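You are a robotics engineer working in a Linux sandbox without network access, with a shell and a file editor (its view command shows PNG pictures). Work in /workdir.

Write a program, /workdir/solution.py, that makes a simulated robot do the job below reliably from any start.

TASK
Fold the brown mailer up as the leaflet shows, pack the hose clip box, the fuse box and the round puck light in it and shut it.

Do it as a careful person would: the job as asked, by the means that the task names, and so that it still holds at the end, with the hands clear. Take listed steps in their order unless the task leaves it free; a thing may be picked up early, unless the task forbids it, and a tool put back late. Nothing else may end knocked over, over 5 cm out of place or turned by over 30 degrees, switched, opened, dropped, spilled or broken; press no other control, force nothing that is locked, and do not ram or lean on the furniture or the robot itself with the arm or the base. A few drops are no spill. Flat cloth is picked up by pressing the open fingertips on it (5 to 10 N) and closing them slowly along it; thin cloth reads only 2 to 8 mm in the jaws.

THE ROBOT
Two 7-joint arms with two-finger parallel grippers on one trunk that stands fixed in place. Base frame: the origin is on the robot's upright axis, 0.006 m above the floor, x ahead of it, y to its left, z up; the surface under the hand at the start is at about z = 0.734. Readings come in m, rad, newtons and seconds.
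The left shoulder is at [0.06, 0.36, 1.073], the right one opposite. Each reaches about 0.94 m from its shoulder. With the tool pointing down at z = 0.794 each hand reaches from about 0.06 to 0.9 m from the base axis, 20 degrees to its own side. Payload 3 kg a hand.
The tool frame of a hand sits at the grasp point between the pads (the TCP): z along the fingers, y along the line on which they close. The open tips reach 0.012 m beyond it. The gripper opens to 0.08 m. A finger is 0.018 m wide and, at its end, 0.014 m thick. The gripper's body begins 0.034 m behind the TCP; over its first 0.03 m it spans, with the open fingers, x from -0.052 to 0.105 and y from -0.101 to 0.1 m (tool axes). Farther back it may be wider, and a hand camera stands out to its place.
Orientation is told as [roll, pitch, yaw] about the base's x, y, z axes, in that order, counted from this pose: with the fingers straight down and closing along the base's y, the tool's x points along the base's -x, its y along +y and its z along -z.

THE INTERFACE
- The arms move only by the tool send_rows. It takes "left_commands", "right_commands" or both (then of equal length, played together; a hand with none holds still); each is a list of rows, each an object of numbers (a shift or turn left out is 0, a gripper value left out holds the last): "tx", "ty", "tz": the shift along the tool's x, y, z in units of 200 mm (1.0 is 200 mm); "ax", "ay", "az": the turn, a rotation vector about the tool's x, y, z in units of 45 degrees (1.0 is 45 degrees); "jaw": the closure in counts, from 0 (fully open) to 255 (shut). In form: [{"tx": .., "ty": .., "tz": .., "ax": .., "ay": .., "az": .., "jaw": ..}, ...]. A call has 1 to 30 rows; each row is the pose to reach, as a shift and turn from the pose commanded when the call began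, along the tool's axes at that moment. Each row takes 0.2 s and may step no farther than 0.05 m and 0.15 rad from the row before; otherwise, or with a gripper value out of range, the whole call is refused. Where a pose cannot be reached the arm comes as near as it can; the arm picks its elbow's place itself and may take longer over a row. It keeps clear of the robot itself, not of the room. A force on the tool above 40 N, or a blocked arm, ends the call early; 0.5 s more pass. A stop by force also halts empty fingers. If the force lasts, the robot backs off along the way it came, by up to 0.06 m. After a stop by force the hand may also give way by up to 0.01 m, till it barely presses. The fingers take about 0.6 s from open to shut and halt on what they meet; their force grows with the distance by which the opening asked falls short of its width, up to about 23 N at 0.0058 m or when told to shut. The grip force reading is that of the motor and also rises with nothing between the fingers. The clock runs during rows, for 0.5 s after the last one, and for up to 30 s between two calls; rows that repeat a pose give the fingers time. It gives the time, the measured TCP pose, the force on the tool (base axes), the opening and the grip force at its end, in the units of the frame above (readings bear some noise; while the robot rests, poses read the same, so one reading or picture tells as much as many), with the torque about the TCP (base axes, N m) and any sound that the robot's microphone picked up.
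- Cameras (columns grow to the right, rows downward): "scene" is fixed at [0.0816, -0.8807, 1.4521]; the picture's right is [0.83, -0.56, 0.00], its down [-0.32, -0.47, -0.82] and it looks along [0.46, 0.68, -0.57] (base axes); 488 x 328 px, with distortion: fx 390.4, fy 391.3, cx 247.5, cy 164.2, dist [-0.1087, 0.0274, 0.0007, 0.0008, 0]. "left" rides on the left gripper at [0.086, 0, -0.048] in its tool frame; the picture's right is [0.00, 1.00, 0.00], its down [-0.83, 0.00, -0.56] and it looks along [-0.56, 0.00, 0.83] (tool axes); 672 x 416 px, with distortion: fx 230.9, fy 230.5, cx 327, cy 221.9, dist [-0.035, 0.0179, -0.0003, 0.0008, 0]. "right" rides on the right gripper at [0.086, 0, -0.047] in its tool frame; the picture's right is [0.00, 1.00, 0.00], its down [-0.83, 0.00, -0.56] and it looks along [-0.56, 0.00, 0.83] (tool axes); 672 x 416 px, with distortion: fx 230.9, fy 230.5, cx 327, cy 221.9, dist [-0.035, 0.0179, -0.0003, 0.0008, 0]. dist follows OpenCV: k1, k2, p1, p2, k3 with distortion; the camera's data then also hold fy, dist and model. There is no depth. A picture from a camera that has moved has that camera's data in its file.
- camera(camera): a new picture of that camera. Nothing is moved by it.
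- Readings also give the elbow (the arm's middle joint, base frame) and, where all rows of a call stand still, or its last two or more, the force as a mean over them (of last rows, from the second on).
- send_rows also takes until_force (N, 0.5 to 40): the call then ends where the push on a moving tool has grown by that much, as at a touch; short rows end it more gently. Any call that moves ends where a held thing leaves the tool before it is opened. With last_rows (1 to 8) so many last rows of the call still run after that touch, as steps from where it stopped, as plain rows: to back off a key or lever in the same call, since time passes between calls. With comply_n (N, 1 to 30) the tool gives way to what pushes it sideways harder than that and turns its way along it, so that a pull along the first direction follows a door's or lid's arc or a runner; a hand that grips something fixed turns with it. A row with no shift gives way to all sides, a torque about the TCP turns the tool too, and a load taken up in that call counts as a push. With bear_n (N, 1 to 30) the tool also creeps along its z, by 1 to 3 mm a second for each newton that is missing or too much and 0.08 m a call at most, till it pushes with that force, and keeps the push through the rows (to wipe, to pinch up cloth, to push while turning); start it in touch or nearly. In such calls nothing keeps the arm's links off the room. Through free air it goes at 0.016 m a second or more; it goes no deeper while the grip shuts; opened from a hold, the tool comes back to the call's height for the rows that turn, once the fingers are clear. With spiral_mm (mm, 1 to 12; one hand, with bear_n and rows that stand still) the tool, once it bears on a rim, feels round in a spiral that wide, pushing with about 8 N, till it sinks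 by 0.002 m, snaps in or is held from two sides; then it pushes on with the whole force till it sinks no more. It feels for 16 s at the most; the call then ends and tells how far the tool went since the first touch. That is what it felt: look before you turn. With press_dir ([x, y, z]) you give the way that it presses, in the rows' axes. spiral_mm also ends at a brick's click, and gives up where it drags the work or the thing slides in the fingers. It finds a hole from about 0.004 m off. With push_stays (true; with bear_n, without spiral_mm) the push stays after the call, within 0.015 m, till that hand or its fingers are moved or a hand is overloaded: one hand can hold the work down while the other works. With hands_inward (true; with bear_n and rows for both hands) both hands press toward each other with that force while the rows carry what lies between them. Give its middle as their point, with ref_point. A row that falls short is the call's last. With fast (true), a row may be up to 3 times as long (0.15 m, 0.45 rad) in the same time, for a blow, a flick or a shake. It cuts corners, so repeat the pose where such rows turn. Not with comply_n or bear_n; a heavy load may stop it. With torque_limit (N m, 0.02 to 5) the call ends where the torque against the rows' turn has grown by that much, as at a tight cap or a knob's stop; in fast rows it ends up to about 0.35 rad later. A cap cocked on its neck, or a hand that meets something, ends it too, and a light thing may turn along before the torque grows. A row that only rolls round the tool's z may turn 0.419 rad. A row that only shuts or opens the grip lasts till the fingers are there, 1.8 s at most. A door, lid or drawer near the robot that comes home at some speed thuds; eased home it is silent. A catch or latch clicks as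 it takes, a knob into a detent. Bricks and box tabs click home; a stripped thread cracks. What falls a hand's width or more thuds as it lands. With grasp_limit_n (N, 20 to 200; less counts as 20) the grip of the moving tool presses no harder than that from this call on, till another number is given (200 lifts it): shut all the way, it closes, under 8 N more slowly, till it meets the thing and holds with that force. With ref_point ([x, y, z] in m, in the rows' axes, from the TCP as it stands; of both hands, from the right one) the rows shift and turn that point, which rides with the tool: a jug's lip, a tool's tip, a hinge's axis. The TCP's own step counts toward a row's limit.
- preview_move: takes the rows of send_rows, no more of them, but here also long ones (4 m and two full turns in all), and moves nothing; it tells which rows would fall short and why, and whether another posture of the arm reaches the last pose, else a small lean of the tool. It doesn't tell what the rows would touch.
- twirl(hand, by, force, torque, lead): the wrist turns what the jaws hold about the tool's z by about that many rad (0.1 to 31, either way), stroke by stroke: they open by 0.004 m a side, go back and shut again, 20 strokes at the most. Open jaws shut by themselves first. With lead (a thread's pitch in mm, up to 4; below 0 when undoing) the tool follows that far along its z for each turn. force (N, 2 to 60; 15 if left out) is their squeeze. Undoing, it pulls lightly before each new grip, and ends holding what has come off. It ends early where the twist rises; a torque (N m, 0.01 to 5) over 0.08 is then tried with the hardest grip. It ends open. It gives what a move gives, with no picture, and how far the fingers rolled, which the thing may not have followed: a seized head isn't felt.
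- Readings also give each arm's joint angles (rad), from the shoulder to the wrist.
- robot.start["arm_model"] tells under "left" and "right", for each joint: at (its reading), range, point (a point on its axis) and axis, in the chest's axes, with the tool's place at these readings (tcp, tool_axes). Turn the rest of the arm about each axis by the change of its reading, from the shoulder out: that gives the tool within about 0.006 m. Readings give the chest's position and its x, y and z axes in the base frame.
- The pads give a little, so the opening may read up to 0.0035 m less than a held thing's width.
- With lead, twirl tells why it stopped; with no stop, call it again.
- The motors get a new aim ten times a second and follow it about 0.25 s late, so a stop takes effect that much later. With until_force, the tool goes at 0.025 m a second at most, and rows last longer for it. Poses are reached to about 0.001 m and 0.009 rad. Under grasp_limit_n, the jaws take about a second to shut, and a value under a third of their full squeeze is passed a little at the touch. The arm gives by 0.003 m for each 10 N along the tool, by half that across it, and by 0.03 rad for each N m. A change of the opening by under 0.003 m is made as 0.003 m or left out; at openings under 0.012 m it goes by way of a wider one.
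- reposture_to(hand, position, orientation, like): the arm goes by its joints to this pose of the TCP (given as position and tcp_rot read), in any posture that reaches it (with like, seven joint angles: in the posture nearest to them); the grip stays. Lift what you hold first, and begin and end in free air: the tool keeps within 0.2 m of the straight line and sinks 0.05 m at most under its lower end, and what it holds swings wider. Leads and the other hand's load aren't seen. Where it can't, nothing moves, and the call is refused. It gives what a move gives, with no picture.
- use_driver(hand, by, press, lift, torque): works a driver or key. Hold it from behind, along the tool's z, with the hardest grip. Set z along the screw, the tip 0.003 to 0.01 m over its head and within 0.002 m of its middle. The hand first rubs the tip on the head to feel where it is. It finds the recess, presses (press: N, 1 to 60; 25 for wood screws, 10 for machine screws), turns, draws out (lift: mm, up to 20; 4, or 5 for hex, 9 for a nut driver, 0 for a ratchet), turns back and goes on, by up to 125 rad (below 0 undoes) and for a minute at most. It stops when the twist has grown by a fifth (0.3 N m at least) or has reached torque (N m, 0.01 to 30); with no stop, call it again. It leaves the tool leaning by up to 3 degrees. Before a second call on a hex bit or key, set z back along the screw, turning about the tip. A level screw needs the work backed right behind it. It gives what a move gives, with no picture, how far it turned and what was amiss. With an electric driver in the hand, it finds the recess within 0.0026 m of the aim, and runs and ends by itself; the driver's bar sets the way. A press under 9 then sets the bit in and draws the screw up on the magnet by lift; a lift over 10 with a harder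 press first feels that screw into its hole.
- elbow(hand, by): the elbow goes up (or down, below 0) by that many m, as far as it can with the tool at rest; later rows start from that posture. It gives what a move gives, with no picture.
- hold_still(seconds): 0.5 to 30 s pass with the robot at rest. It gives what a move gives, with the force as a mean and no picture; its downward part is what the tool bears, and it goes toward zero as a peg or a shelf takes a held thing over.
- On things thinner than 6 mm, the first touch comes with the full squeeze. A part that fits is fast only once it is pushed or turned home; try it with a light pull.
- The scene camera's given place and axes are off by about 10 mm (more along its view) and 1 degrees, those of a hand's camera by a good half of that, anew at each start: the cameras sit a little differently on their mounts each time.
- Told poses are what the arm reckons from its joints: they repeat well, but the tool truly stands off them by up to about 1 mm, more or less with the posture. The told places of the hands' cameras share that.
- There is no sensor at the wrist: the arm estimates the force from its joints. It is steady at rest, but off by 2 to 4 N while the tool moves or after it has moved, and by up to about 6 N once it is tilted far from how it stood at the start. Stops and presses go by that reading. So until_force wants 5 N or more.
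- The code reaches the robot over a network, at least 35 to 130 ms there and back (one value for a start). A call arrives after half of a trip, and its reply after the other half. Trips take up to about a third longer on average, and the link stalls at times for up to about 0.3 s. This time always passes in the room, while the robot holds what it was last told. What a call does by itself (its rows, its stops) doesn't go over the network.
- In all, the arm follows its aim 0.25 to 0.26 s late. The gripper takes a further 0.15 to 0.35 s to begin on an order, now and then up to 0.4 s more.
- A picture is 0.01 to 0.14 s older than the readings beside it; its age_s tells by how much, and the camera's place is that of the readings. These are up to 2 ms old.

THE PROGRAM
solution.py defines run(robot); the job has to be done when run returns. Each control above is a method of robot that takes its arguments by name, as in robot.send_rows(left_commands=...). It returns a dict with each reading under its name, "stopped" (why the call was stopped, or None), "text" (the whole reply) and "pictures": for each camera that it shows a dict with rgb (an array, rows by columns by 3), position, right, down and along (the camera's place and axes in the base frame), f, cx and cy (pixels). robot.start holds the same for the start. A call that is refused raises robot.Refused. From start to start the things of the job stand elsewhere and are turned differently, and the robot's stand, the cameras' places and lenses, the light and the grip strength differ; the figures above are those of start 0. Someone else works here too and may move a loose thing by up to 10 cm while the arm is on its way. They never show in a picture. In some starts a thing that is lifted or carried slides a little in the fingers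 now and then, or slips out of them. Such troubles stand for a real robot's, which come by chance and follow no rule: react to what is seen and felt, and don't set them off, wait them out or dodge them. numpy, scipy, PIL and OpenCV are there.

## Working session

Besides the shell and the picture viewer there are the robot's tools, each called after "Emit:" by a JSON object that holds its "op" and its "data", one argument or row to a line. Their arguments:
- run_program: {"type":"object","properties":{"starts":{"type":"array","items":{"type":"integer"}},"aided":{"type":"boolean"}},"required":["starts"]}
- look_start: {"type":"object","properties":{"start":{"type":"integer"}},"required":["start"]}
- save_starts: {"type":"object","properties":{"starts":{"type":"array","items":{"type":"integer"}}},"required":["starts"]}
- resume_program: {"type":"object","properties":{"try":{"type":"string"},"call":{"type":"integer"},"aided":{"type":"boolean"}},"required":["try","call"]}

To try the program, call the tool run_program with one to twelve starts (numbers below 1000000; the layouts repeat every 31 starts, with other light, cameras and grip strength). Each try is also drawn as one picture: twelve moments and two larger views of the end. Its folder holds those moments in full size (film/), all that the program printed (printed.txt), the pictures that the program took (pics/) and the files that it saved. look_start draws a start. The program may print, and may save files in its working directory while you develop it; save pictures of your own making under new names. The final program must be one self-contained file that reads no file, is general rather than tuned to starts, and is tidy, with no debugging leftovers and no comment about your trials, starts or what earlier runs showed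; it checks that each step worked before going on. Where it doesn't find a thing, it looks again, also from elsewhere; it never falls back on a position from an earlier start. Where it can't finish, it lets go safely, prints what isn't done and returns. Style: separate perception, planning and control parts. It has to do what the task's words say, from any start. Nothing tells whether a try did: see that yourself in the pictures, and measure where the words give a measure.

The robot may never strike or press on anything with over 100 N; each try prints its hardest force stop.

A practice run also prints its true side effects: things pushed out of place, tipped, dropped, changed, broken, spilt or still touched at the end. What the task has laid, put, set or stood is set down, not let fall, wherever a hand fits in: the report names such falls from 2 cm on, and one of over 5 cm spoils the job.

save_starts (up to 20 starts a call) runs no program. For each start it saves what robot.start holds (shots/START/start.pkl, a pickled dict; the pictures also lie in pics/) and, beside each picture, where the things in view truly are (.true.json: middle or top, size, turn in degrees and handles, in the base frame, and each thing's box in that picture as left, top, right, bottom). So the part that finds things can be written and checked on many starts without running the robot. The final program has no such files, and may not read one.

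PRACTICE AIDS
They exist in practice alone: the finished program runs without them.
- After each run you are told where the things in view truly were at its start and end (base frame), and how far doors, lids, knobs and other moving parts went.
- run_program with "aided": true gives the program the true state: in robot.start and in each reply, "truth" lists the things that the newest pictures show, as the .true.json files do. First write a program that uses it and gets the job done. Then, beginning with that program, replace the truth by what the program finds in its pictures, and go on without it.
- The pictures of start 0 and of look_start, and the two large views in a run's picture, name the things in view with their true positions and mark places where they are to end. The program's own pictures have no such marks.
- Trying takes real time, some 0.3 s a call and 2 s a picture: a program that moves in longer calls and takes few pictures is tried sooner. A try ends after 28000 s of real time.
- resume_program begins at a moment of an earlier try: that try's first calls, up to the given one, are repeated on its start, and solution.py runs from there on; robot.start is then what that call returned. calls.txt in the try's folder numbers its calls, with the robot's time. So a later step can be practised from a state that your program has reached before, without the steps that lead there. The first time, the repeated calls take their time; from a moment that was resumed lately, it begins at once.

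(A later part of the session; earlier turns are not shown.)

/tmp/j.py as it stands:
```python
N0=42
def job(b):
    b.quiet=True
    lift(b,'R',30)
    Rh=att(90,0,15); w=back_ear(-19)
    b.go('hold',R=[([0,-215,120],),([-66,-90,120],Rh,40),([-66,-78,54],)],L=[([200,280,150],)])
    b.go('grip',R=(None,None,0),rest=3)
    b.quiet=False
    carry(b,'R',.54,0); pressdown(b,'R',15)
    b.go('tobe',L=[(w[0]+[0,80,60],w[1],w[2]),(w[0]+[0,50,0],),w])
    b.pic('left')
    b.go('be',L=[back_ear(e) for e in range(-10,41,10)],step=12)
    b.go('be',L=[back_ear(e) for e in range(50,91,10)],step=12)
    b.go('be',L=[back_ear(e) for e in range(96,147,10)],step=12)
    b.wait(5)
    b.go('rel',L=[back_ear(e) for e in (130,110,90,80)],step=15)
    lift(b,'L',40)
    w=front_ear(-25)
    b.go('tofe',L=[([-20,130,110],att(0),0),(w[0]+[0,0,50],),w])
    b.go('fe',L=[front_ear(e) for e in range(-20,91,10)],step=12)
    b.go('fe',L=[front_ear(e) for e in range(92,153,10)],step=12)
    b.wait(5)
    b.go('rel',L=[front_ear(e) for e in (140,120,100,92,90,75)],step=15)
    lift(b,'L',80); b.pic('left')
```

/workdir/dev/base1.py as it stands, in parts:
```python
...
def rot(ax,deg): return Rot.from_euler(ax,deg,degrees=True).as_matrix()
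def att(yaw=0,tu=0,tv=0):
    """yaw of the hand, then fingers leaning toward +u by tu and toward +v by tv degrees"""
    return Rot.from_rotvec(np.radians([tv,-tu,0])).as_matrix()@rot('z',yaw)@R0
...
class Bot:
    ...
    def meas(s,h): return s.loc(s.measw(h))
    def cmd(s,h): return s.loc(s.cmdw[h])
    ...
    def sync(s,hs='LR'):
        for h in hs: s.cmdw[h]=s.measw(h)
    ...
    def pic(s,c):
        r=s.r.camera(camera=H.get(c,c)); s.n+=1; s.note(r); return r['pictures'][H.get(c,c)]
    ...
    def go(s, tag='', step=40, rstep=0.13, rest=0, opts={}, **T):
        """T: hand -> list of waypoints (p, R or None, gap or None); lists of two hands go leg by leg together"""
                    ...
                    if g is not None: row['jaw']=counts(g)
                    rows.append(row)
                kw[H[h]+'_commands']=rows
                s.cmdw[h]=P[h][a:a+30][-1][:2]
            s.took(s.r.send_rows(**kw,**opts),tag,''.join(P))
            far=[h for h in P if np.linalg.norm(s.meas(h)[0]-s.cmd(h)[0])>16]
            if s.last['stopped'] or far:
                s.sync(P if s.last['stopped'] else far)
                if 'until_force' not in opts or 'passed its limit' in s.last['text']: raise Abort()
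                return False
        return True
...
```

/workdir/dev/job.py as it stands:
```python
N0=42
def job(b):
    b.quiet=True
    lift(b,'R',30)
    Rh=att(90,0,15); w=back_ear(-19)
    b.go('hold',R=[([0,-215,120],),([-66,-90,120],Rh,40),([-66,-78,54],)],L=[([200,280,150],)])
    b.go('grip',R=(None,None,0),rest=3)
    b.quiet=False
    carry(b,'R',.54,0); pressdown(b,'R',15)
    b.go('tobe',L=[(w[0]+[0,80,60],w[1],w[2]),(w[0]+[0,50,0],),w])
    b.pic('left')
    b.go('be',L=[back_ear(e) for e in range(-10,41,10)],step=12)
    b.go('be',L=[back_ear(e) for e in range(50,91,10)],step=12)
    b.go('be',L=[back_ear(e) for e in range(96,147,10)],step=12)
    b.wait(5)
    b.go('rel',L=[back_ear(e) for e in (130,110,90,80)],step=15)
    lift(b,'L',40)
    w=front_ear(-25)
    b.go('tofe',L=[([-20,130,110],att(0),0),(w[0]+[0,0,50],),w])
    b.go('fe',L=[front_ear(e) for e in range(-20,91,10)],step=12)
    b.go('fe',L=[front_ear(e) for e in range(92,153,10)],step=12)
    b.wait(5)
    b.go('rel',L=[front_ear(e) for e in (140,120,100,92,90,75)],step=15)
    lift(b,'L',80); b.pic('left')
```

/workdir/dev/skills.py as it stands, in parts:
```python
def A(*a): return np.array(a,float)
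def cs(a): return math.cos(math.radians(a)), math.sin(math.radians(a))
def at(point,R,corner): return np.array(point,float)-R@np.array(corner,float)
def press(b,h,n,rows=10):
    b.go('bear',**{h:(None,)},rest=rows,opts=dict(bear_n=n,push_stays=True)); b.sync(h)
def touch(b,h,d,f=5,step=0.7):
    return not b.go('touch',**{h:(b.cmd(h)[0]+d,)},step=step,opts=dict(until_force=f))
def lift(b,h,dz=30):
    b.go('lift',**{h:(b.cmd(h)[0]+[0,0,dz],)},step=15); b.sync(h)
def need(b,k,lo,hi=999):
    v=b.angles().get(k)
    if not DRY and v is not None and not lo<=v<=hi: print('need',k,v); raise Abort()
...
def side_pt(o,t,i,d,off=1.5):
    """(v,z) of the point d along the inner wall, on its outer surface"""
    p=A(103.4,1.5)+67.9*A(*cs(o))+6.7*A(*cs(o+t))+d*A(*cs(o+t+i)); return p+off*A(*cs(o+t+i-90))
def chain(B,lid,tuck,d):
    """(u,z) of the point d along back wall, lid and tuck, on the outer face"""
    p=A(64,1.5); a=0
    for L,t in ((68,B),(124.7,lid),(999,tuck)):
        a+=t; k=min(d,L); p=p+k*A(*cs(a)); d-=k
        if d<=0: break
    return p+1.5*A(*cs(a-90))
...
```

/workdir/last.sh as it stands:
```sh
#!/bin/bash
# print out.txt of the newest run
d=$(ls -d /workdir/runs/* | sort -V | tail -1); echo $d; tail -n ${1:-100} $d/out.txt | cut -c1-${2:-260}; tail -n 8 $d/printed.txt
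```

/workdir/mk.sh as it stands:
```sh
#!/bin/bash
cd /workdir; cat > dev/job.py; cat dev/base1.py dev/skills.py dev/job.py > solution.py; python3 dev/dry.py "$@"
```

```bash
cd /workdir && ./mk.sh 029 62 <<'E'
N0=62
def job(b):
    z0=.5; Rn=att(-90)
    def N(p): return (A(p[0]+14,40,p[1]+12),Rn,0)
    b.go('tonudge',L=[([-20,260,200],),([210,260,260],Rn),N((190,215))])
    b.go('nudge',L=[N(chain(70,0,21,230)),N(chain(80,5,24,232)),N(chain(92,9,26,232))],step=15)
    b.go('back',L=[N(chain(80,5,24,232)),N((150,235)),([164,260,250],)],step=25)
    Rp=att(0); g=56; c=(0,-(g/2+14),12); u=-35
    def W(p): return (at([u,p[0],z0+p[1]],Rp,c),Rp,g)
    b.quiet=True
    b.go('pre',L=[W((256,200)),W((256,6))]); b.pic('left')
    touch(b,'L',[0,0,-10]); z0=b.meas('L')[0][2]-12
    def E(a,r=66,d=0): return W(A(175,0)+A(r*cs(a)[0],r*cs(a)[1]-d))
    b.go('in',L=E(0,71),step=2)
    b.quiet=False
    b.go('in',L=E(0),step=1)
    b.go('arc',L=[E(a,66+a/25) for a in range(3,46,3)],step=4); need(b,'Li',10)
    b.go('arc',L=[E(a,68+(a-45)/10,(a-45)/2) for a in range(50,71,5)],step=4)
    b.go('rel',L=[W((225,45)),W((250,35)),W((250,8))],step=10)
    u=-12
    b.go('re',L=[W((250,8)),W(side_pt(0,18,40,67)-[0,30])],step=8)
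    for o in (10,25): b.go('o%d'%o,L=W(side_pt(o,20,50,67)-[0,24]),step=8)
    for o in (50,70,90): b.go('o%d'%o,L=[W(side_pt(a,20,50+(a-20)/4,48)) for a in (o-10,o)],step=8)
    for z in (70,50,30): b.go('down',L=W((46,z)),step=5)
    for gg in (40,30,22,16,12,9,0):
        b.quiet=True; b.go('shift',L=([u,min(100,105-gg/2),z0+42],),step=4); b.quiet=False; b.go('close',L=(None,None,gg),rest=2)
    b.go('open',L=(None,None,40),rest=3)
    lift(b,'L',80); b.pic('left')
E
```

```text
dry: calls 37 time 42
```

Emit:
{"op": "resume_program", "data": {
  "try": "029_start8",
  "call": 62,
  "aided": true
}}

```text
start 8: the program ran to its end; ended at 192 s after 10 calls; force stops 1, the hardest at 43 N; side effects: parcel front is still touched; parcel left inner is still touched; picture: runs/030_start8/film.png
truly, at the start (base frame, m): brown mailer middle [0.459, 0.024, 0.746], turned -94.0 degrees; hose clip box middle [0.568, -0.336, 0.754], turned -102.0 degrees; brown mailer inside top [0.463, 0.024, 0.747], turned -94.0 degrees; fuse box middle [0.518, 0.345, 0.753], turned -89.0 degrees; round puck light middle [0.598, 0.283, 0.753], turned -36.0 degrees; brown mailer right wall top middle [0.447, -0.15, 0.746], turned to 0.0 degrees (shut 90.0, open 0.0); brown mailer right inner wall middle [0.445, -0.187, 0.746], turned to 0.0 degrees (shut 90.0, open 0.0); brown mailer right back ear middle [0.547, -0.11, 0.746], turned to 0.0 degrees (shut 90.0, open 0.0); brown mailer right outer wall middle [0.45, -0.113, 0.746], turned to 0.0 degrees (shut 90.0, open 0.0); brown mailer left inner wall middle [0.473, 0.236, 0.746], turned to 0.0 degrees (shut 90.0, open 0.0); brown mailer right lid wing middle [0.646, -0.106, 0.746], turned to 0.0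 degrees (shut 90.0, open 0.0); brown mailer left wall top middle [0.47, 0.199, 0.746], turned to 0.0 degrees (shut 90.0, open 0.0); brown mailer right front ear middle [0.354, -0.098, 0.746], turned to -0.0 degrees (shut 90.0, open 0.0); brown mailer left back ear middle [0.564, 0.147, 0.746], turned to 0.0 degrees (shut 90.0, open 0.0); brown mailer left outer wall middle [0.468, 0.162, 0.746], turned to 0.0 degrees (shut 90.0, open 0.0); brown mailer back wall middle [0.557, 0.018, 0.746], turned to -0.0 degrees (shut 90.0, open 0.0)
truly, at the end (base frame, m): brown mailer middle [0.541, -0.005, 0.746], turned -90.0 degrees; hose clip box middle [0.568, -0.336, 0.754], turned -102.0 degrees; brown mailer inside top [0.545, -0.005, 0.748], turned -90.0 degrees; fuse box middle [0.608, 0.383, 0.753], turned -90.0 degrees; round puck light middle [0.598, 0.283, 0.753], turned -36.0 degrees; brown mailer right front ear middle [0.47, -0.133, 0.779], turned to -10.5 degrees (shut 90.0, open 0.0); brown mailer front wall middle [0.477, -0.005, 0.78], turned to 90.1 degrees (shut 90.0, open 0.0); brown mailer left inner wall middle [0.542, 0.192, 0.775], turned to 45.7 degrees (shut 90.0, open 0.0); brown mailer right outer wall middle [0.54, -0.143, 0.746], turned to 0.1 degrees (shut 90.0, open 0.0); brown mailer left wall top middle [0.542, 0.17, 0.747], turned to 9.9 degrees (shut 90.0, open 0.0); brown mailer right wall top middle [0.539, -0.18, 0.747], turned to -0.1 degrees (shut 90.0, open 0.0); brown mailer left outer wall middle [0.541, 0.132, 0.746], turned to 0.1 degrees (shut 90.0, open 0.0); brown mailer right back ear middle [0.611, -0.134, 0.779], turned to -8.6 degrees (shut 90.0, open 0.0); brown mailer back wall middle [0.608, -0.006, 0.78], turned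 to 85.0 degrees (shut 90.0, open 0.0); brown mailer right inner wall middle [0.539, -0.217, 0.747], turned to 0.1 degrees (shut 90.0, open 0.0); brown mailer left front ear middle [0.506, 0.097, 0.779], turned to 86.7 degrees (shut 90.0, open 0.0)
truly, parts that move: brown mailer right wall top turns from 90 (shut) to 0 (open) degrees: 0 at the start, -0.1 to 0 on the way, -0.1 at the end; brown mailer right inner wall turns from 90 (shut) to 0 (open) degrees: 0 at the start, 0 to 0.1 on the way, 0.1 at the end; brown mailer right back ear turns from 90 (shut) to 0 (open) degrees: 0 at the start, -8.6 to 0 on the way, -8.6 at the end; brown mailer right outer wall turns from 90 (shut) to 0 (open) degrees: 0 at the start, 0 to 0.3 on the way, 0.1 at the end; brown mailer left inner wall turns from 90 (shut) to 0 (open) degrees: 0 at the start, 0 to 45.7 on the way, 45.7 at the end; brown mailer right lid wing turns from 90 (shut) to 0 (open) degrees: 0 at the start, 0 to 0.1 on the way, 0.1 at the end; brown mailer left wall top turns from 90 (shut) to 0 (open) degrees: 0 at the start, 0 to 14.9 on the way, 9.9 at the end; brown mailer right front ear turns from 90 (shut) to 0 (open) degrees: -0 at the start, -10.6 to -0 on the way, -10.5 at the end
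```

```bash
cd /workdir && ./last.sh | sed 's/ R[fb]e=[-0-9]*//g'
```

```text
/workdir/runs/030_start8
[63] tonudge L(204 40 227.4) F(-0 -0 -0) g0.0 |M 0 0 2 y0 t0| B=69 F=90 Lfe=87 tuck=21
[64] nudge L(30 40 237.5) F(2 1 2) g0.0 |M 0 0 3 y0 t1| B=92 F=91 lid=8 tuck=22
[65] back L(165 260 250.8) F(-0 -1 -0) g0.0 |M 0 0 2 y0 t0| B=86 F=90 Lfe=87 lid=2
[68] touch L(-35 298 12.9) F(-1 -0 1) g56.3 |M 0 0 2 y0 t0| B=86 F=90 Lbe=77 lid=1 stopped in row 14 (left hand): TOUCH
[70] in L(-34 287 12.7) F(2 12 -1) g55.1 |M 0 -1 2 y0 t0| B=86 F=90 Lbe=77 lid=1
[71] arc L(-34 268 62.8) F(-0 8 3) g55.4 |M 1 -2 2 y0 t0| B=86 F=90 Lbe=77 Li=30 Lt=15 lid=1
[72] arc L(-34 257 67.8) F(2 3 -0) g56.0 |M 1 -3 2 y0 t0| B=85 F=90 Lbe=76 Li=46 Lt=10 lid=1 stopped in row 6 (left hand): the force on the tool passed its limit at 43 N (the readings are from after the stop); the commanded pose is now the measu
ABORT
```

```bash
cd /workdir && ./mk.sh 030 71 <<'E'
N0=71
def job(b):
    z0=.7
    Rp=att(0); g=56; c=(0,-(g/2+14),12); u=-35
    def W(p): return (at([u,p[0],z0+max(p[1],1)],Rp,c),Rp,g)
    b.go('rel',L=[W((240,40)),W((252,25)),W((252,1))],step=10)
    b.go('i',L=[W(side_pt(0,min(10,i/3),i,66.5)-[1,16]) for i in range(10,41,5)],step=6)
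    b.go('i',L=[W(side_pt(0,10,i,66.5)-[1,16]) for i in range(45,71,5)],step=6)
    b.go('rel',L=[W((225,40)),W((245,30)),W((245,12))],step=10)
    u=-12
    b.go('re',L=[W((245,12)),W(side_pt(0,5,35,67)-[0,26])],step=8)
    for o in (10,25): b.go('o%d'%o,L=W(side_pt(o,10,55,67)-[0,24]),step=8)
    for o in (50,70,90): b.go('o%d'%o,L=[W(side_pt(a,10,60+(a-20)/5,46)) for a in (o-10,o)],step=8)
    for z in (70,50,30): b.go('down',L=W((46,z)),step=5)
    for gg in (40,30,22,16,12,9,0):
        b.quiet=True; b.go('shift',L=([u,min(100,105-gg/2),z0+42],),step=4); b.quiet=False; b.go('close',L=(None,None,gg),rest=2)
    b.go('open',L=(None,None,40),rest=3)
    lift(b,'L',80); b.pic('left')
E
```

```text
dry: calls 30 time 24
```

Emit:
{"op": "resume_program", "data": {
  "try": "030_start8",
  "call": 71,
  "aided": true
}}

```text
start 8: the program ran to its end; ended at 218 s after 15 calls; force stops 0; side effects: parcel front is still touched; parcel left side is still touched; parcel left inner is still touched; picture: runs/031_start8/film.png
truly, at the start (base frame, m): brown mailer middle [0.459, 0.024, 0.746], turned -94.0 degrees; hose clip box middle [0.568, -0.336, 0.754], turned -102.0 degrees; brown mailer inside top [0.463, 0.024, 0.747], turned -94.0 degrees; fuse box middle [0.518, 0.345, 0.753], turned -89.0 degrees; round puck light middle [0.598, 0.283, 0.753], turned -36.0 degrees; brown mailer right wall top middle [0.447, -0.15, 0.746], turned to 0.0 degrees (shut 90.0, open 0.0); brown mailer right inner wall middle [0.445, -0.187, 0.746], turned to 0.0 degrees (shut 90.0, open 0.0); brown mailer right back ear middle [0.547, -0.11, 0.746], turned to 0.0 degrees (shut 90.0, open 0.0); brown mailer right outer wall middle [0.45, -0.113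, 0.746], turned to 0.0 degrees (shut 90.0, open 0.0); brown mailer left inner wall middle [0.473, 0.236, 0.746], turned to 0.0 degrees (shut 90.0, open 0.0); brown mailer right lid wing middle [0.646, -0.106, 0.746], turned to 0.0 degrees (shut 90.0, open 0.0); brown mailer left wall top middle [0.47, 0.199, 0.746], turned to 0.0 degrees (shut 90.0, open 0.0); brown mailer right front ear middle [0.354, -0.098, 0.746], turned to -0.0 degrees (shut 90.0, open 0.0); brown mailer left back ear middle [0.564, 0.147, 0.746], turned to 0.0 degrees (shut 90.0, open 0.0); brown mailer left outer wall middle [0.468, 0.162, 0.746], turned to 0.0 degrees (shut 90.0, open 0.0); brown mailer back wall middle [0.557, 0.018, 0.746], turned to -0.0 degrees (shut 90.0, open 0.0)
truly, at the end (base frame, m): brown mailer middle [0.541, -0.004, 0.746], turned -91.0 degrees; hose clip box middle [0.568, -0.336, 0.754], turned -102.0 degrees; brown mailer inside top [0.545, -0.004, 0.748], turned -91.0 degrees; fuse box middle [0.608, 0.383, 0.753], turned -90.0 degrees; round puck light middle [0.598, 0.283, 0.753], turned -36.0 degrees; brown mailer left inner wall middle [0.542, 0.077, 0.794], turned to 125.8 degrees (shut 90.0, open 0.0); brown mailer left outer wall middle [0.543, 0.1, 0.78], turned to 90.2 degrees (shut 90.0, open 0.0); brown mailer left front ear middle [0.507, 0.097, 0.779], turned to 89.8 degrees (shut 90.0, open 0.0); brown mailer left wall top middle [0.543, 0.098, 0.817], turned to 16.7 degrees (shut 90.0, open 0.0); brown mailer right front ear middle [0.47, -0.131, 0.779], turned to -10.5 degrees (shut 90.0, open 0.0); brown mailer left back ear middle [0.584, 0.096, 0.783], turned to 89.8 degrees (shut 90.0, open 0.0); brown mailer front wall middle [0.477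, -0.003, 0.78], turned to 89.9 degrees (shut 90.0, open 0.0); brown mailer right outer wall middle [0.54, -0.141, 0.746], turned to 0.3 degrees (shut 90.0, open 0.0); brown mailer back wall middle [0.612, -0.004, 0.78], turned to 79.5 degrees (shut 90.0, open 0.0); brown mailer right wall top middle [0.539, -0.178, 0.746], turned to -0.1 degrees (shut 90.0, open 0.0); brown mailer left lid wing middle [0.629, 0.113, 0.875], turned to 0.0 degrees (shut 90.0, open 0.0)
truly, parts that move: brown mailer right wall top turns from 90 (shut) to 0 (open) degrees: 0 at the start, -0.1 to 0 on the way, -0.1 at the end; brown mailer right inner wall turns from 90 (shut) to 0 (open) degrees: 0 at the start, 0 to 0.1 on the way, 0.1 at the end; brown mailer right back ear turns from 90 (shut) to 0 (open) degrees: 0 at the start, -8.6 to 0 on the way, -8.6 at the end; brown mailer right outer wall turns from 90 (shut) to 0 (open) degrees: 0 at the start, 0 to 0.3 on the way, 0.3 at the end; brown mailer left inner wall turns from 90 (shut) to 0 (open) degrees: 0 at the start, 0 to 126.2 on the way, 125.8 at the end; brown mailer right lid wing turns from 90 (shut) to 0 (open) degrees: 0 at the start, 0 to 0.1 on the way, 0.1 at the end; brown mailer left wall top turns from 90 (shut) to 0 (open) degrees: 0 at the start, 0 to 16.7 on the way, 16.7 at the end; brown mailer right front ear turns from 90 (shut) to 0 (open) degrees: -0 at the start, -10.5 to -0 on the way, -10.5 at the end
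```

```bash
cd /workdir && ./last.sh | sed 's/ R[fb]e=[-0-9]*//g'
```

```text
/workdir/runs/031_start8
[72] rel L(-36 292 12.7) F(-1 1 4) g56.3 |M 0 -0 2 y0 t0| B=86 F=90 Li=10
[73] i L(-35 264 51.5) F(-2 13 9) g55.0 |M 0 -0 2 y-1 t0| B=85 F=90 Lfe=87 Li=40 Lt=9
[74] i L(-35 230 65.4) F(2 3 5) g56.2 |M 0 -0 2 y-1 t0| B=85 F=90 Lbe=77 Lfe=87 Li=76 Lt=7
[75] rel L(-36 286 23.3) F(0 2 3) g56.0 |M -1 1 2 y0 t0| B=85 F=90 Li=37
[76] re L(-12 273 33.6) F(-3 12 10) g55.0 |M 3 -2 2 y-2 t0| B=84 F=89 Li=49
[77] o10 L(-12 235 67.3) F(0 2 -0) g56.2 |M 2 -1 2 y-2 t0| B=84 F=90 Lbe=76 Lfe=87 Li=66 Lo=8 Lt=8
[78] o25 L(-13 212 87.7) F(-0 3 -2) g56.2 |M 1 -0 2 y-1 t0| F=90 Lbe=76 Lfe=87 Li=71 Lo=16 Lt=10
[79] o50 L(-13 164 108.0) F(-0 3 -0) g56.2 |M 1 -0 2 y-1 t0| F=90 Lbe=78 Lfe=87 Li=76 Lo=44 Lt=11
[80] o70 L(-13 128 106.7) F(0 2 2) g56.2 |M 1 -0 2 y-1 t0| F=90 Lbe=83 Lfe=88 Li=79 Lo=65 Lt=11
[81] o90 L(-14 96 92.4) F(-1 2 1) g56.3 |M 1 -0 2 y-1 t0| B=79 F=90 Lbe=89 Lfe=89 Li=81 Lo=86 Lt=10
[82] down L(-13 86 80.4) F(-0 1 2) g56.3 |M 1 -0 2 y-1 t0| B=79 F=90 Lbe=90 Lfe=90 Li=92 Lo=90 Lt=11
[83] down L(-14 85 60.7) F(0 -1 3) g56.3 |M 1 -0 2 y-1 t0| B=79 F=90 Lbe=89 Lfe=90 Li=113 Lo=89 Lt=10
[84] down L(-13 85 42.7) F(-2 0 9) g56.5 |M 1 -0 2 y-1 t0| B=79 F=90 Lbe=90 Lfe=90 Li=126 Lo=90 Lt=11
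[86] close L(-13 85 42.7) F(-3 6 8) g40.3 |M 0 -0 2 y-1 t0| B=80 F=90 Lbe=90 Lfe=90 Li=126 Lo=90 Lt=17 stopped in row 3 (left hand): the held thing left the tool; the commanded pose is now the measured one
ABORT
```

```bash
cd /workdir && python3 - <<'E'
s=open('dev/base1.py').read()
s=s.replace("if 'until_force' not in opts or","if ('until_force' not in opts and 'held thing' not in s.last['text']) or")
open('dev/base1.py','w').write(s)
E
./mk.sh 031 86 <<'E'
N0=86
def job(b):
    z0=.7; u=-12
    for gg in (34,28,22,16,12,9,0):
        b.quiet=True; b.go('shift',L=([u,min(100,105-gg/2),z0+42],),step=4); b.quiet=False; b.go('close',L=(None,None,gg),rest=2)
    b.pic('left')
    b.go('open',L=(None,None,24),rest=3)
    b.go('open',L=(None,None,40),rest=3)
    lift(b,'L',80); b.pic('left')
E
```

```text
dry: calls 19 time 9
```

Emit:
{"op": "resume_program", "data": {
  "try": "031_start8",
  "call": 86,
  "aided": true
}}

```text
start 8: the program ran to its end; ended at 240 s after 19 calls; force stops 0; side effects: parcel front is still touched; picture: runs/032_start8/film.png
truly, at the start (base frame, m): brown mailer middle [0.459, 0.024, 0.746], turned -94.0 degrees; hose clip box middle [0.568, -0.336, 0.754], turned -102.0 degrees; brown mailer inside top [0.463, 0.024, 0.747], turned -94.0 degrees; fuse box middle [0.518, 0.345, 0.753], turned -89.0 degrees; round puck light middle [0.598, 0.283, 0.753], turned -36.0 degrees; brown mailer right wall top middle [0.447, -0.15, 0.746], turned to 0.0 degrees (shut 90.0, open 0.0); brown mailer right inner wall middle [0.445, -0.187, 0.746], turned to 0.0 degrees (shut 90.0, open 0.0); brown mailer right back ear middle [0.547, -0.11, 0.746], turned to 0.0 degrees (shut 90.0, open 0.0); brown mailer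 right outer wall middle [0.45, -0.113, 0.746], turned to 0.0 degrees (shut 90.0, open 0.0); brown mailer left inner wall middle [0.473, 0.236, 0.746], turned to 0.0 degrees (shut 90.0, open 0.0); brown mailer right lid wing middle [0.646, -0.106, 0.746], turned to 0.0 degrees (shut 90.0, open 0.0); brown mailer left wall top middle [0.47, 0.199, 0.746], turned to 0.0 degrees (shut 90.0, open 0.0); brown mailer right front ear middle [0.354, -0.098, 0.746], turned to -0.0 degrees (shut 90.0, open 0.0); brown mailer left back ear middle [0.564, 0.147, 0.746], turned to 0.0 degrees (shut 90.0, open 0.0); brown mailer left outer wall middle [0.468, 0.162, 0.746], turned to 0.0 degrees (shut 90.0, open 0.0); brown mailer back wall middle [0.557, 0.018, 0.746], turned to -0.0 degrees (shut 90.0, open 0.0)
truly, at the end (base frame, m): brown mailer middle [0.541, -0.002, 0.746], turned -90.0 degrees; hose clip box middle [0.568, -0.336, 0.754], turned -102.0 degrees; brown mailer inside top [0.545, -0.002, 0.748], turned -90.0 degrees; fuse box middle [0.608, 0.383, 0.753], turned -90.0 degrees; round puck light middle [0.598, 0.283, 0.753], turned -36.0 degrees; brown mailer left inner wall middle [0.541, 0.114, 0.819], turned to 75.0 degrees (shut 90.0, open 0.0); brown mailer right front ear middle [0.471, -0.13, 0.779], turned to -10.5 degrees (shut 90.0, open 0.0); brown mailer front wall middle [0.476, -0.002, 0.78], turned to 89.8 degrees (shut 90.0, open 0.0); brown mailer left wall top middle [0.541, 0.144, 0.802], turned to 30.5 degrees (shut 90.0, open 0.0); brown mailer left front ear middle [0.506, 0.099, 0.779], turned to 86.9 degrees (shut 90.0, open 0.0); brown mailer left lid wing middle [0.621, 0.115, 0.876], turned to 0.0 degrees (shut 90.0, open 0.0);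 brown mailer left outer wall middle [0.541, 0.123, 0.773], turned to 51.1 degrees (shut 90.0, open 0.0); brown mailer left back ear middle [0.581, 0.102, 0.782], turned to 81.0 degrees (shut 90.0, open 0.0); brown mailer right outer wall middle [0.54, -0.14, 0.746], turned to 0.3 degrees (shut 90.0, open 0.0); brown mailer right wall top middle [0.54, -0.177, 0.746], turned to -0.1 degrees (shut 90.0, open 0.0); brown mailer lid middle [0.621, -0.002, 0.875], turned to 0.9 degrees (shut 90.0, open 0.0)
truly, parts that move: brown mailer right wall top turns from 90 (shut) to 0 (open) degrees: 0 at the start, -0.1 to 0 on the way, -0.1 at the end; brown mailer right inner wall turns from 90 (shut) to 0 (open) degrees: 0 at the start, 0 to 0.1 on the way, 0.1 at the end; brown mailer right back ear turns from 90 (shut) to 0 (open) degrees: 0 at the start, -8.6 to 0 on the way, -8.6 at the end; brown mailer right outer wall turns from 90 (shut) to 0 (open) degrees: 0 at the start, 0 to 0.3 on the way, 0.3 at the end; brown mailer left inner wall turns from 90 (shut) to 0 (open) degrees: 0 at the start, 0 to 126.7 on the way, 75 at the end; brown mailer right lid wing turns from 90 (shut) to 0 (open) degrees: 0 at the start, 0 to 0.1 on the way, 0.1 at the end; brown mailer left wall top turns from 90 (shut) to 0 (open) degrees: 0 at the start, 0 to 57.9 on the way, 30.5 at the end; brown mailer right front ear turns from 90 (shut) to 0 (open) degrees: -0 at the start, -10.5 to -0 on the way, -10.5 at the end
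```

```bash
cd /workdir && ./last.sh | sed 's/ R[fb]e=[-0-9]*//g'
```

```text
/workdir/runs/032_start8
[88] close L(-12 88 43.1) F(-1 -3 1) g43.6 |M -0 1 2 y1 t0| B=80 F=90 Lbe=90 Lfe=90 Li=125 Lo=90 Lt=18 stopped in row 3 (left hand): the held thing left the tool; the commanded pose is now the measured one
[90] close L(-12 92 43.1) F(0 0 1) g28.8 |M -0 2 2 y1 t0| B=80 F=90 Lbe=90 Lfe=90 Li=125 Lo=90 Lt=28
[92] close L(-12 94 43.5) F(0 1 1) g23.0 |M -0 2 2 y1 t0| B=81 F=90 Lbe=90 Lfe=90 Li=124 Lo=90 Lt=35
[94] close L(-12 97 43.3) F(-0 1 1) g17.2 |M -0 2 2 y1 t0| B=81 F=90 Lbe=90 Lfe=90 Li=124 Lo=90 Lt=44
[96] close L(-12 99 43.1) F(-1 1 1) g13.1 |M -1 2 2 y1 t0| B=82 F=90 Lbe=90 Lfe=90 Li=122 Lo=90 Lt=51 stopped in row 3 (left hand): the held thing left the tool; the commanded pose is now the measured one
[98] close L(-12 101 43.0) F(-1 -0 1) g10.0 |M -0 2 2 y1 t0| B=82 F=90 Lbe=90 Lfe=90 Li=122 Lo=90 Lt=56 stopped in row 3 (left hand): the held thing left the tool; the commanded pose is now the measured one
[100] close L(-12 101 42.9) F(0 2 1) g8.8 |M -0 1 2 y1 t0| B=82 F=90 Lbe=90 Lfe=90 Li=122 Lo=90 Lt=58
[102] open L(-12 100 43.1) F(0 -0 1) g24.0 |M -0 2 2 y1 t0| B=82 F=90 Lbe=90 Lfe=90 Li=119 Lo=90 Lt=49
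[103] open L(-12 100 42.5) F(0 -0 1) g40.0 |M -0 2 2 y1 t0| B=82 F=90 Lbe=89 Lfe=90 Li=112 Lo=89 Lt=45
[104] lift L(-12 100 122.5) F(0 -0 -1) g40.0 |M -0 2 2 y1 t0| F=90 Lbe=81 Lfe=87 Li=75 Lo=51 Lt=30
```

```bash
cd /workdir && ./mk.sh 032 98 <<'E'
N0=98
def job(b):
    p=b.cmd('L')[0]
    for z in (41,39,37,35,33): b.go('dn',L=([p[0],p[1],z],),step=1)
    b.go('close',L=(None,None,0),rest=2)
    b.go('bear',L=(None,),rest=10,opts=dict(bear_n=28)); b.sync('L')
    b.pic('left')
    b.go('open',L=(None,None,24),rest=3)
    b.go('open',L=(None,None,40),rest=3)
    lift(b,'L',80); b.pic('left')
E
```

```text
dry: calls 12 time 9
```

Emit:
{"op": "resume_program", "data": {
  "try": "032_start8",
  "call": 98,
  "aided": true
}}

```text
start 8: the program ran to its end; ended at 250 s after 12 calls; force stops 0; side effects: parcel front is still touched; picture: runs/033_start8/film.png
truly, at the start (base frame, m): brown mailer middle [0.459, 0.024, 0.746], turned -94.0 degrees; hose clip box middle [0.568, -0.336, 0.754], turned -102.0 degrees; brown mailer inside top [0.463, 0.024, 0.747], turned -94.0 degrees; fuse box middle [0.518, 0.345, 0.753], turned -89.0 degrees; round puck light middle [0.598, 0.283, 0.753], turned -36.0 degrees; brown mailer right wall top middle [0.447, -0.15, 0.746], turned to 0.0 degrees (shut 90.0, open 0.0); brown mailer right inner wall middle [0.445, -0.187, 0.746], turned to 0.0 degrees (shut 90.0, open 0.0); brown mailer right back ear middle [0.547, -0.11, 0.746], turned to 0.0 degrees (shut 90.0, open 0.0); brown mailer right outer wall middle [0.45, -0.113, 0.746], turned to 0.0 degrees (shut 90.0, open 0.0); brown mailer left inner wall middle [0.473, 0.236, 0.746], turned to 0.0 degrees (shut 90.0, open 0.0); brown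 mailer right lid wing middle [0.646, -0.106, 0.746], turned to 0.0 degrees (shut 90.0, open 0.0); brown mailer left wall top middle [0.47, 0.199, 0.746], turned to 0.0 degrees (shut 90.0, open 0.0); brown mailer right front ear middle [0.354, -0.098, 0.746], turned to -0.0 degrees (shut 90.0, open 0.0); brown mailer left back ear middle [0.564, 0.147, 0.746], turned to 0.0 degrees (shut 90.0, open 0.0); brown mailer left outer wall middle [0.468, 0.162, 0.746], turned to 0.0 degrees (shut 90.0, open 0.0); brown mailer back wall middle [0.557, 0.018, 0.746], turned to -0.0 degrees (shut 90.0, open 0.0)
truly, at the end (base frame, m): brown mailer middle [0.541, -0.002, 0.746], turned -90.0 degrees; hose clip box middle [0.568, -0.336, 0.754], turned -102.0 degrees; brown mailer inside top [0.545, -0.002, 0.748], turned -90.0 degrees; fuse box middle [0.608, 0.383, 0.753], turned -90.0 degrees; round puck light middle [0.598, 0.283, 0.753], turned -36.0 degrees; brown mailer left inner wall middle [0.541, 0.112, 0.817], turned to 75.0 degrees (shut 90.0, open 0.0); brown mailer right front ear middle [0.471, -0.13, 0.779], turned to -10.5 degrees (shut 90.0, open 0.0); brown mailer left wall top middle [0.541, 0.144, 0.802], turned to 34.9 degrees (shut 90.0, open 0.0); brown mailer front wall middle [0.477, -0.002, 0.78], turned to 89.9 degrees (shut 90.0, open 0.0); brown mailer left front ear middle [0.506, 0.099, 0.779], turned to 87.1 degrees (shut 90.0, open 0.0); brown mailer left outer wall middle [0.541, 0.122, 0.773], turned to 51.0 degrees (shut 90.0, open 0.0); brown mailer left back ear middle [0.581, 0.102, 0.782], turned to 81.4 degrees (shut 90.0, open 0.0); brown mailer left lid wing middle [0.62, 0.115, 0.876], turned to 0.0 degrees (shut 90.0, open 0.0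); brown mailer right outer wall middle [0.54, -0.14, 0.746], turned to 0.3 degrees (shut 90.0, open 0.0); brown mailer right wall top middle [0.54, -0.177, 0.746], turned to -0.1 degrees (shut 90.0, open 0.0); brown mailer lid middle [0.62, -0.003, 0.876], turned to 0.9 degrees (shut 90.0, open 0.0)
truly, parts that move: brown mailer right wall top turns from 90 (shut) to 0 (open) degrees: 0 at the start, -0.1 to 0 on the way, -0.1 at the end; brown mailer right inner wall turns from 90 (shut) to 0 (open) degrees: 0 at the start, 0 to 0 on the way, 0 at the end; brown mailer right back ear turns from 90 (shut) to 0 (open) degrees: 0 at the start, -8.6 to 0 on the way, -8.6 at the end; brown mailer right outer wall turns from 90 (shut) to 0 (open) degrees: 0 at the start, 0 to 0.3 on the way, 0.3 at the end; brown mailer left inner wall turns from 90 (shut) to 0 (open) degrees: 0 at the start, 0 to 126.7 on the way, 75 at the end; brown mailer right lid wing turns from 90 (shut) to 0 (open) degrees: 0 at the start, 0 to 0 on the way, 0 at the end; brown mailer left wall top turns from 90 (shut) to 0 (open) degrees: 0 at the start, 0 to 61.8 on the way, 34.9 at the end; brown mailer right front ear turns from 90 (shut) to 0 (open) degrees: -0 at the start, -10.5 to -0 on the way, -10.5 at the end
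```

```bash
cd /workdir && ./last.sh | sed 's/ R[fb]e=[-0-9]*//g'
```

```text
/workdir/runs/033_start8
[99] dn L(-11 99 42.7) F(-2 1 5) g9.7 |M 0 0 2 y0 t0| B=82 F=90 Lbe=90 Lfe=90 Li=121 Lo=90 Lt=57
[100] dn L(-11 99 40.8) F(0 1 2) g9.6 |M 0 0 2 y0 t0| B=82 F=90 Lbe=90 Lfe=90 Li=120 Lo=90 Lt=59 stopped in row 3 (left hand): the held thing left the tool; the commanded pose is now the measured one
[101] dn L(-10 99 40.5) F(-3 3 10) g9.7 |M 0 0 2 y0 t0| B=82 F=90 Lbe=90 Lfe=90 Li=120 Lo=90 Lt=59
[102] dn L(-10 99 40.4) F(-5 4 14) g9.7 |M 0 0 2 y0 t0| B=83 F=90 Lbe=90 Lfe=90 Li=119 Lo=90 Lt=59
[103] dn L(-10 99 40.4) F(-5 4 17) g9.7 |M 0 0 2 y0 t0| B=83 F=90 Lbe=90 Lfe=90 Li=119 Lo=90 Lt=60
[104] close L(-10 99 40.2) F(-5 5 17) g9.0 |M 0 0 2 y0 t0| B=83 F=90 Lbe=90 Lfe=90 Li=118 Lo=90 Lt=62
[105] bear L(-10 99 40.1) F(-8 8 28) g9.0 |M 0 -1 2 y0 t0| B=83 F=90 Lbe=90 Lfe=90 Li=118 Lo=90 Lt=62
[107] open L(-10 99 41.0) F(0 -1 2) g24.1 |M 0 -1 2 y0 t0| B=83 F=90 Lbe=90 Lfe=90 Li=113 Lo=90 Lt=55
[108] open L(-9 100 40.9) F(-1 -1 3) g40.2 |M 0 -1 2 y0 t0| B=83 F=90 Lbe=89 Lfe=90 Li=106 Lo=89 Lt=54
[109] lift L(-10 98 109.2) F(1 -0 -3) g40.1 |M 0 0 2 y0 t0| F=90 Lbe=82 Lfe=87 Li=75 Lo=51 Lt=35
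```

```bash
cd /workdir && ./mk.sh 033 104 <<'E'
N0=104
def job(b):
    press(b,'L',22,5)
    b.go('open',R=(None,None,30),rest=3); lift(b,'R',60)
    Rn=att(90,0,15)
    def N(p): return (A(p[0]+14,-60,p[1]+12),Rn,0)
    b.go('tonudge',R=[([-70,-260,200],),([210,-260,260],Rn),N((170,215))])
    for B,l in ((83,3),(85,6),(87,9),(89,11),(92,12)): b.go('nudge',R=N(chain(B,l,24,232)),step=10)
    b.go('back',R=[N((150,235))],step=25)
    b.go('open',L=(None,None,24),rest=3)
    lift(b,'L',80); b.pic('left')
E
```

```text
dry: calls 13 time 14
```

Emit:
{"op": "resume_program", "data": {
  "try": "033_start8",
  "call": 104,
  "aided": true
}}

```text
start 8: the program ran to its end; ended at 263 s after 13 calls; force stops 0; side effects: parcel flap is still touched; parcel left side is still touched; parcel left inner is still touched; picture: runs/034_start8/film.png
truly, at the start (base frame, m): brown mailer middle [0.459, 0.024, 0.746], turned -94.0 degrees; hose clip box middle [0.568, -0.336, 0.754], turned -102.0 degrees; brown mailer inside top [0.463, 0.024, 0.747], turned -94.0 degrees; fuse box middle [0.518, 0.345, 0.753], turned -89.0 degrees; round puck light middle [0.598, 0.283, 0.753], turned -36.0 degrees; brown mailer right wall top middle [0.447, -0.15, 0.746], turned to 0.0 degrees (shut 90.0, open 0.0); brown mailer right inner wall middle [0.445, -0.187, 0.746], turned to 0.0 degrees (shut 90.0, open 0.0); brown mailer right back ear middle [0.547, -0.11, 0.746], turned to 0.0 degrees (shut 90.0, open 0.0); brown mailer right outer wall middle [0.45, -0.113, 0.746], turned to 0.0 degrees (shut 90.0, open 0.0); brown mailer left inner wall middle [0.473, 0.236, 0.746], turned to 0.0 degrees (shut 90.0, open 0.0); brown mailer right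 lid wing middle [0.646, -0.106, 0.746], turned to 0.0 degrees (shut 90.0, open 0.0); brown mailer left wall top middle [0.47, 0.199, 0.746], turned to 0.0 degrees (shut 90.0, open 0.0); brown mailer right front ear middle [0.354, -0.098, 0.746], turned to -0.0 degrees (shut 90.0, open 0.0); brown mailer left back ear middle [0.564, 0.147, 0.746], turned to 0.0 degrees (shut 90.0, open 0.0); brown mailer left outer wall middle [0.468, 0.162, 0.746], turned to 0.0 degrees (shut 90.0, open 0.0); brown mailer back wall middle [0.557, 0.018, 0.746], turned to -0.0 degrees (shut 90.0, open 0.0)
truly, at the end (base frame, m): brown mailer middle [0.521, 0.008, 0.792], turned -91.0 degrees; hose clip box middle [0.568, -0.336, 0.754], turned -102.0 degrees; brown mailer inside top [0.526, 0.007, 0.792], turned -91.0 degrees; fuse box middle [0.608, 0.383, 0.753], turned -90.0 degrees; round puck light middle [0.598, 0.283, 0.753], turned -36.0 degrees; brown mailer left inner wall middle [0.543, 0.089, 0.837], turned to 101.9 degrees (shut 90.0, open 0.0); brown mailer left front ear middle [0.507, 0.103, 0.85], turned to 89.4 degrees (shut 90.0, open 0.0); brown mailer left outer wall middle [0.54, 0.108, 0.832], turned to 88.4 degrees (shut 90.0, open 0.0); brown mailer left wall top middle [0.557, 0.103, 0.863], turned to 54.6 degrees (shut 90.0, open 0.0); brown mailer left back ear middle [0.573, 0.105, 0.814], turned to 89.4 degrees (shut 90.0, open 0.0); brown mailer tuck flap middle [0.686, -0.011, 0.954], turned to 21.5 degrees (shut 90.0, open 0.0); brown mailer front wall middle [0.479, 0.002, 0.853], turned to 85.7 degrees (shut 90.0, open 0.0); brown mailer left lid wing middle [0.65, 0.114, 0.883], turned to 0.0 degrees (shut 90.0, open 0.0); brown mailer back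 wall middle [0.596, 0.006, 0.79], turned to 85.7 degrees (shut 90.0, open 0.0); brown mailer lid middle [0.647, -0.002, 0.871], turned to 1.0 degrees (shut 90.0, open 0.0); brown mailer right lid wing middle [0.646, -0.119, 0.861], turned to 0.1 degrees (shut 90.0, open 0.0)
truly, parts that move: brown mailer right wall top turns from 90 (shut) to 0 (open) degrees: 0 at the start, -0.1 to 0 on the way, -0.1 at the end; brown mailer right inner wall turns from 90 (shut) to 0 (open) degrees: 0 at the start, 0 to 0 on the way, 0 at the end; brown mailer right back ear turns from 90 (shut) to 0 (open) degrees: 0 at the start, 0 to 0 on the way, 0 at the end; brown mailer right outer wall turns from 90 (shut) to 0 (open) degrees: 0 at the start, 0 to 0.3 on the way, 0.3 at the end; brown mailer left inner wall turns from 90 (shut) to 0 (open) degrees: 0 at the start, 0 to 121.7 on the way, 101.9 at the end; brown mailer right lid wing turns from 90 (shut) to 0 (open) degrees: 0 at the start, 0 to 0.1 on the way, 0.1 at the end; brown mailer left wall top turns from 90 (shut) to 0 (open) degrees: 0 at the start, 0 to 74.7 on the way, 54.6 at the end; brown mailer right front ear turns from 90 (shut) to 0 (open) degrees: -0 at the start, -10.5 to -0 on the way, -10.5 at the end
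```

```bash
cd /workdir && ./last.sh | sed 's/ R[fb]e=[-0-9]*//g'
```

```text
/workdir/runs/034_start8
[105] bear L(-10 99 40.0) F(-6 7 22) g9.0 |M 0 -1 2 y0 t0| B=83 F=90 Lbe=90 Lfe=90 Li=118 Lo=90 Lt=62
[106] open R(-66 -76 43.6) F(-1 1 3) g29.8 |M 0 -1 2 y0 t0| B=83 F=90 Lbe=90 Lfe=90 Li=118 Lo=90 Lt=62
[107] lift R(-67 -77 104.1) F(-2 1 -2) g29.8 |M 0 -1 2 y0 t0| B=83 F=90 Lbe=90 Lfe=90 Li=118 Lo=90 Lt=62
[108] tonudge R(184 -58 227.3) F(-1 3 -1) g0.0 |M 1 -2 2 y0 t0| B=83 F=90 Lbe=90 Lfe=90 Li=118 Lo=90 Lt=62 tuck=22
[109] nudge R(83 -59 242.6) F(-1 0 -0) g0.0 |M 1 -2 2 y0 t0| B=83 F=90 Lbe=90 Lfe=90 Li=118 Lo=90 Lt=62 lid=4 tuck=22
[110] nudge R(67 -60 242.3) F(1 1 1) g0.0 |M 0 -2 2 y0 t0| B=83 F=90 Lbe=90 Lfe=90 Li=118 Lo=90 Lt=62 lid=9 tuck=22
[111] nudge R(51 -59 240.4) F(-0 0 1) g0.0 |M 0 -2 2 y-1 t0| B=84 F=90 Lbe=90 Lfe=90 Li=118 Lo=90 Lt=62 lid=12 tuck=23
[112] nudge R(40 -62 239.7) F(8 -2 2) g0.0 |M -4 -4 2 y-3 t0| B=85 F=90 Lbe=90 Lfe=90 Li=118 Lo=90 Lt=62 lid=12 tuck=22 the left wrist leant on something, up to 8 N
[113] nudge R(28 -63 239.6) F(14 -6 10) g0.0 |M -11 -3 2 y-7 t0| B=86 F=90 Lbe=90 Lfe=90 Li=117 Lo=90 Lt=63 lid=12 tuck=21 the left wrist leant on something, up to 14 N
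[114] back R(164 -60 246.7) F(-1 3 0) g0.0 |M -6 -2 2 y-5 t0| B=86 F=90 Lbe=90 Lfe=90 Li=116 Lo=90 Lt=63 lid=1 tuck=22 the left wrist leant on something, up to 13 N
[115] open L(-8 97 38.9) F(-3 2 20) g23.8 |M -6 -2 2 y-5 t0| B=86 F=86 Lbe=90 Lfe=90 Li=96 Lo=90 Lt=75 lid=1 tuck=22
[116] lift L(-9 99 110.1) F(1 0 -2) g24.0 |M -20 9 48 y-1 t29| B=86 F=86 Lbe=89 Lfe=89 Li=102 Lo=88 Lt=55 lid=1 tuck=22
```

```bash
cd /workdir && ./mk.sh 034 115 <<'E'
N0=115
def job(b):
    b.go('up',L=([-12,99,46],att(0),26),step=2)
    for g in (18,14,11): b.go('close',L=([-12,min(100,105-g/2),45],None,g),rest=2)
    for n in (10,20,30):
        b.go('bear',L=(None,),rest=10,opts=dict(bear_n=n)); b.sync('L')
    press(b,'L',25,5)
    b.go('close',L=(None,None,0),rest=3)
    b.go('bear',L=(None,),rest=10,opts=dict(bear_n=30)); b.sync('L')
    b.go('look',R=([-90,-60,150],att(0,0,50)@rot('z',-70)))
    b.pic('right')
    b.go('open',L=(None,None,30),rest=3)
E
```

```text
dry: calls 13 time 16
```

```bash
cd /workdir && sed "s/R=(\[-90,-60,150\],att(0,0,50)@rot('z',-70))/R=[([164,-260,250],),([-70,-260,200],),([-50,-55,90],att(90,0,25),80)]/" dev/job.py > /tmp/j.py; ./mk.sh 034 115 < /tmp/j.py
```

```text
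dry: calls 13 time 18
```

Emit:
{"op": "resume_program", "data": {
  "try": "034_start8",
  "call": 115,
  "aided": true
}}

```text
start 8: the program ran to its end; ended at 278 s after 9 calls; force stops 1, the hardest at 47 N; side effects: parcel left side is still touched; parcel left inner is still touched; parcel left roll is still touched; picture: runs/035_start8/film.png
truly, at the start (base frame, m): brown mailer middle [0.459, 0.024, 0.746], turned -94.0 degrees; hose clip box middle [0.568, -0.336, 0.754], turned -102.0 degrees; brown mailer inside top [0.463, 0.024, 0.747], turned -94.0 degrees; fuse box middle [0.518, 0.345, 0.753], turned -89.0 degrees; round puck light middle [0.598, 0.283, 0.753], turned -36.0 degrees; brown mailer right wall top middle [0.447, -0.15, 0.746], turned to 0.0 degrees (shut 90.0, open 0.0); brown mailer right inner wall middle [0.445, -0.187, 0.746], turned to 0.0 degrees (shut 90.0, open 0.0); brown mailer right back ear middle [0.547, -0.11, 0.746], turned to 0.0 degrees (shut 90.0, open 0.0); brown mailer right outer wall middle [0.45, -0.113, 0.746], turned to 0.0 degrees (shut 90.0, open 0.0); brown mailer left inner wall middle [0.473, 0.236, 0.746], turned to 0.0 degrees (shut 90.0, open 0.0); brown mailer right lid wing middle [0.646, -0.106, 0.746], turned to 0.0 degrees (shut 90.0, open 0.0); brown mailer left wall top middle [0.47, 0.199, 0.746], turned to 0.0 degrees (shut 90.0, open 0.0); brown mailer right front ear middle [0.354, -0.098, 0.746], turned to -0.0 degrees (shut 90.0, open 0.0); brown mailer left back ear middle [0.564, 0.147, 0.746], turned to 0.0 degrees (shut 90.0, open 0.0); brown mailer left outer wall middle [0.468, 0.162, 0.746], turned to 0.0 degrees (shut 90.0, open 0.0); brown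 mailer back wall middle [0.557, 0.018, 0.746], turned to -0.0 degrees (shut 90.0, open 0.0)
truly, at the end (base frame, m): brown mailer middle [0.535, -0.005, 0.746], turned -94.0 degrees; hose clip box middle [0.568, -0.336, 0.754], turned -102.0 degrees; brown mailer inside top [0.539, -0.005, 0.748], turned -94.0 degrees; fuse box middle [0.608, 0.383, 0.753], turned -90.0 degrees; round puck light middle [0.598, 0.283, 0.753], turned -36.0 degrees; brown mailer left inner wall middle [0.542, 0.092, 0.783], turned to 111.7 degrees (shut 90.0, open 0.0); brown mailer left outer wall middle [0.543, 0.098, 0.78], turned to 90.2 degrees (shut 90.0, open 0.0); brown mailer left front ear middle [0.505, 0.098, 0.781], turned to 89.8 degrees (shut 90.0, open 0.0); brown mailer left wall top middle [0.543, 0.095, 0.815], turned to 68.3 degrees (shut 90.0, open 0.0); brown mailer front wall middle [0.469, 0.0, 0.78], turned to 85.4 degrees (shut 90.0, open 0.0); brown mailer tuck flap middle [0.601, -0.01, 0.967], turned to 21.6 degrees (shut 90.0, open 0.0); brown mailer left lid wing middle [0.616, 0.107, 0.877], turned to 0.0 degrees (shut 90.0, open 0.0); brown mailer back wall middle [0.601, -0.01, 0.78], turned to 85.8 degrees (shut 90.0, open 0.0); brown mailer lid middle [0.607, -0.01, 0.876], turned to 0.9 degrees (shut 90.0, open 0.0); brown mailer right lid wing middle [0.598, -0.127, 0.877], turned to 0.1 degrees (shut 90.0, open 0.0); brown mailer right front ear middle [0.454, -0.127, 0.778], turned to -10.5 degrees (shut 90.0, open 0.0)
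truly, parts that move: brown mailer right wall top turns from 90 (shut) to 0 (open) degrees: 0 at the start, -0.1 to 0 on the way, -0.1 at the end; brown mailer right inner wall turns from 90 (shut) to 0 (open) degrees: 0 at the start, 0 to 0 on the way, 0 at the end; brown mailer right back ear turns from 90 (shut) to 0 (open) degrees: 0 at the start, 0 to 0 on the way, 0 at the end; brown mailer right outer wall turns from 90 (shut) to 0 (open) degrees: 0 at the start, 0 to 0.3 on the way, 0.3 at the end; brown mailer left inner wall turns from 90 (shut) to 0 (open) degrees: 0 at the start, 0 to 118.2 on the way, 111.7 at the end; brown mailer right lid wing turns from 90 (shut) to 0 (open) degrees: 0 at the start, 0 to 0.1 on the way, 0.1 at the end; brown mailer left wall top turns from 90 (shut) to 0 (open) degrees: 0 at the start, 0 to 74.7 on the way, 68.3 at the end; brown mailer right front ear turns from 90 (shut) to 0 (open) degrees: -0 at the start, -10.5 to -0 on the way, -10.5 at the end
```

```bash
cd /workdir && ./last.sh | sed 's/ R[fb]e=[-0-9]*//g'; ls runs/035*/pics
```

```text
/workdir/runs/035_start8
[116] up L(-12 100 39.3) F(1 -0 4) g26.9 |M -1 1 2 y-0 t0| B=86 F=86 Lbe=90 Lfe=90 Li=95 Lo=89 Lt=73 lid=1 tuck=22
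[117] close L(-12 97 39.2) F(1 1 6) g18.0 |M -1 0 2 y-0 t0| B=86 F=86 Lbe=90 Lfe=90 Li=98 Lo=90 Lt=73 lid=1 tuck=22
[118] close L(-12 98 39.2) F(1 -1 5) g14.6 |M -1 1 2 y1 t0| B=86 F=86 Lbe=90 Lfe=90 Li=102 Lo=90 Lt=72 lid=1 tuck=22
[119] close L(-12 100 40.0) F(-0 -0 6) g14.0 |M -1 2 2 y1 t0| B=86 F=86 Lbe=90 Lfe=90 Li=108 Lo=90 Lt=66 tuck=22 stopped in row 3 (left hand): the held thing left the tool; the commanded pose is now the measured one
[120] bear L(-12 100 39.6) F(-3 2 10) g11.5 |M 0 1 2 y1 t0| B=86 F=86 Lbe=90 Lfe=90 Li=108 Lo=90 Lt=69 tuck=22
[121] bear L(-12 99 39.6) F(-6 4 19) g11.6 |M 0 1 2 y1 t0| B=86 F=86 Lbe=90 Lfe=90 Li=108 Lo=90 Lt=69 tuck=22
[122] bear L(-11 99 39.5) F(-10 5 30) g11.9 |M 0 0 2 y1 t0| B=86 F=86 Lbe=90 Lfe=90 Li=108 Lo=90 Lt=70 tuck=22
[123] bear L(-11 99 39.6) F(-8 5 26) g11.8 |M 0 0 2 y1 t0| B=86 F=86 Lbe=90 Lfe=90 Li=108 Lo=90 Lt=70 tuck=22
[124] close L(-11 99 39.6) F(-8 5 27) g9.1 |M 0 -1 2 y1 t0| B=86 F=85 Lbe=90 Lfe=90 Li=112 Lo=90 Lt=68 tuck=22 stopped in row 1 (left hand): the force on the tool passed its limit at 47 N (the readings are from after the stop); the commanded pose is now the me
ABORTls: cannot access 'runs/035*/pics': No such file or directory
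```

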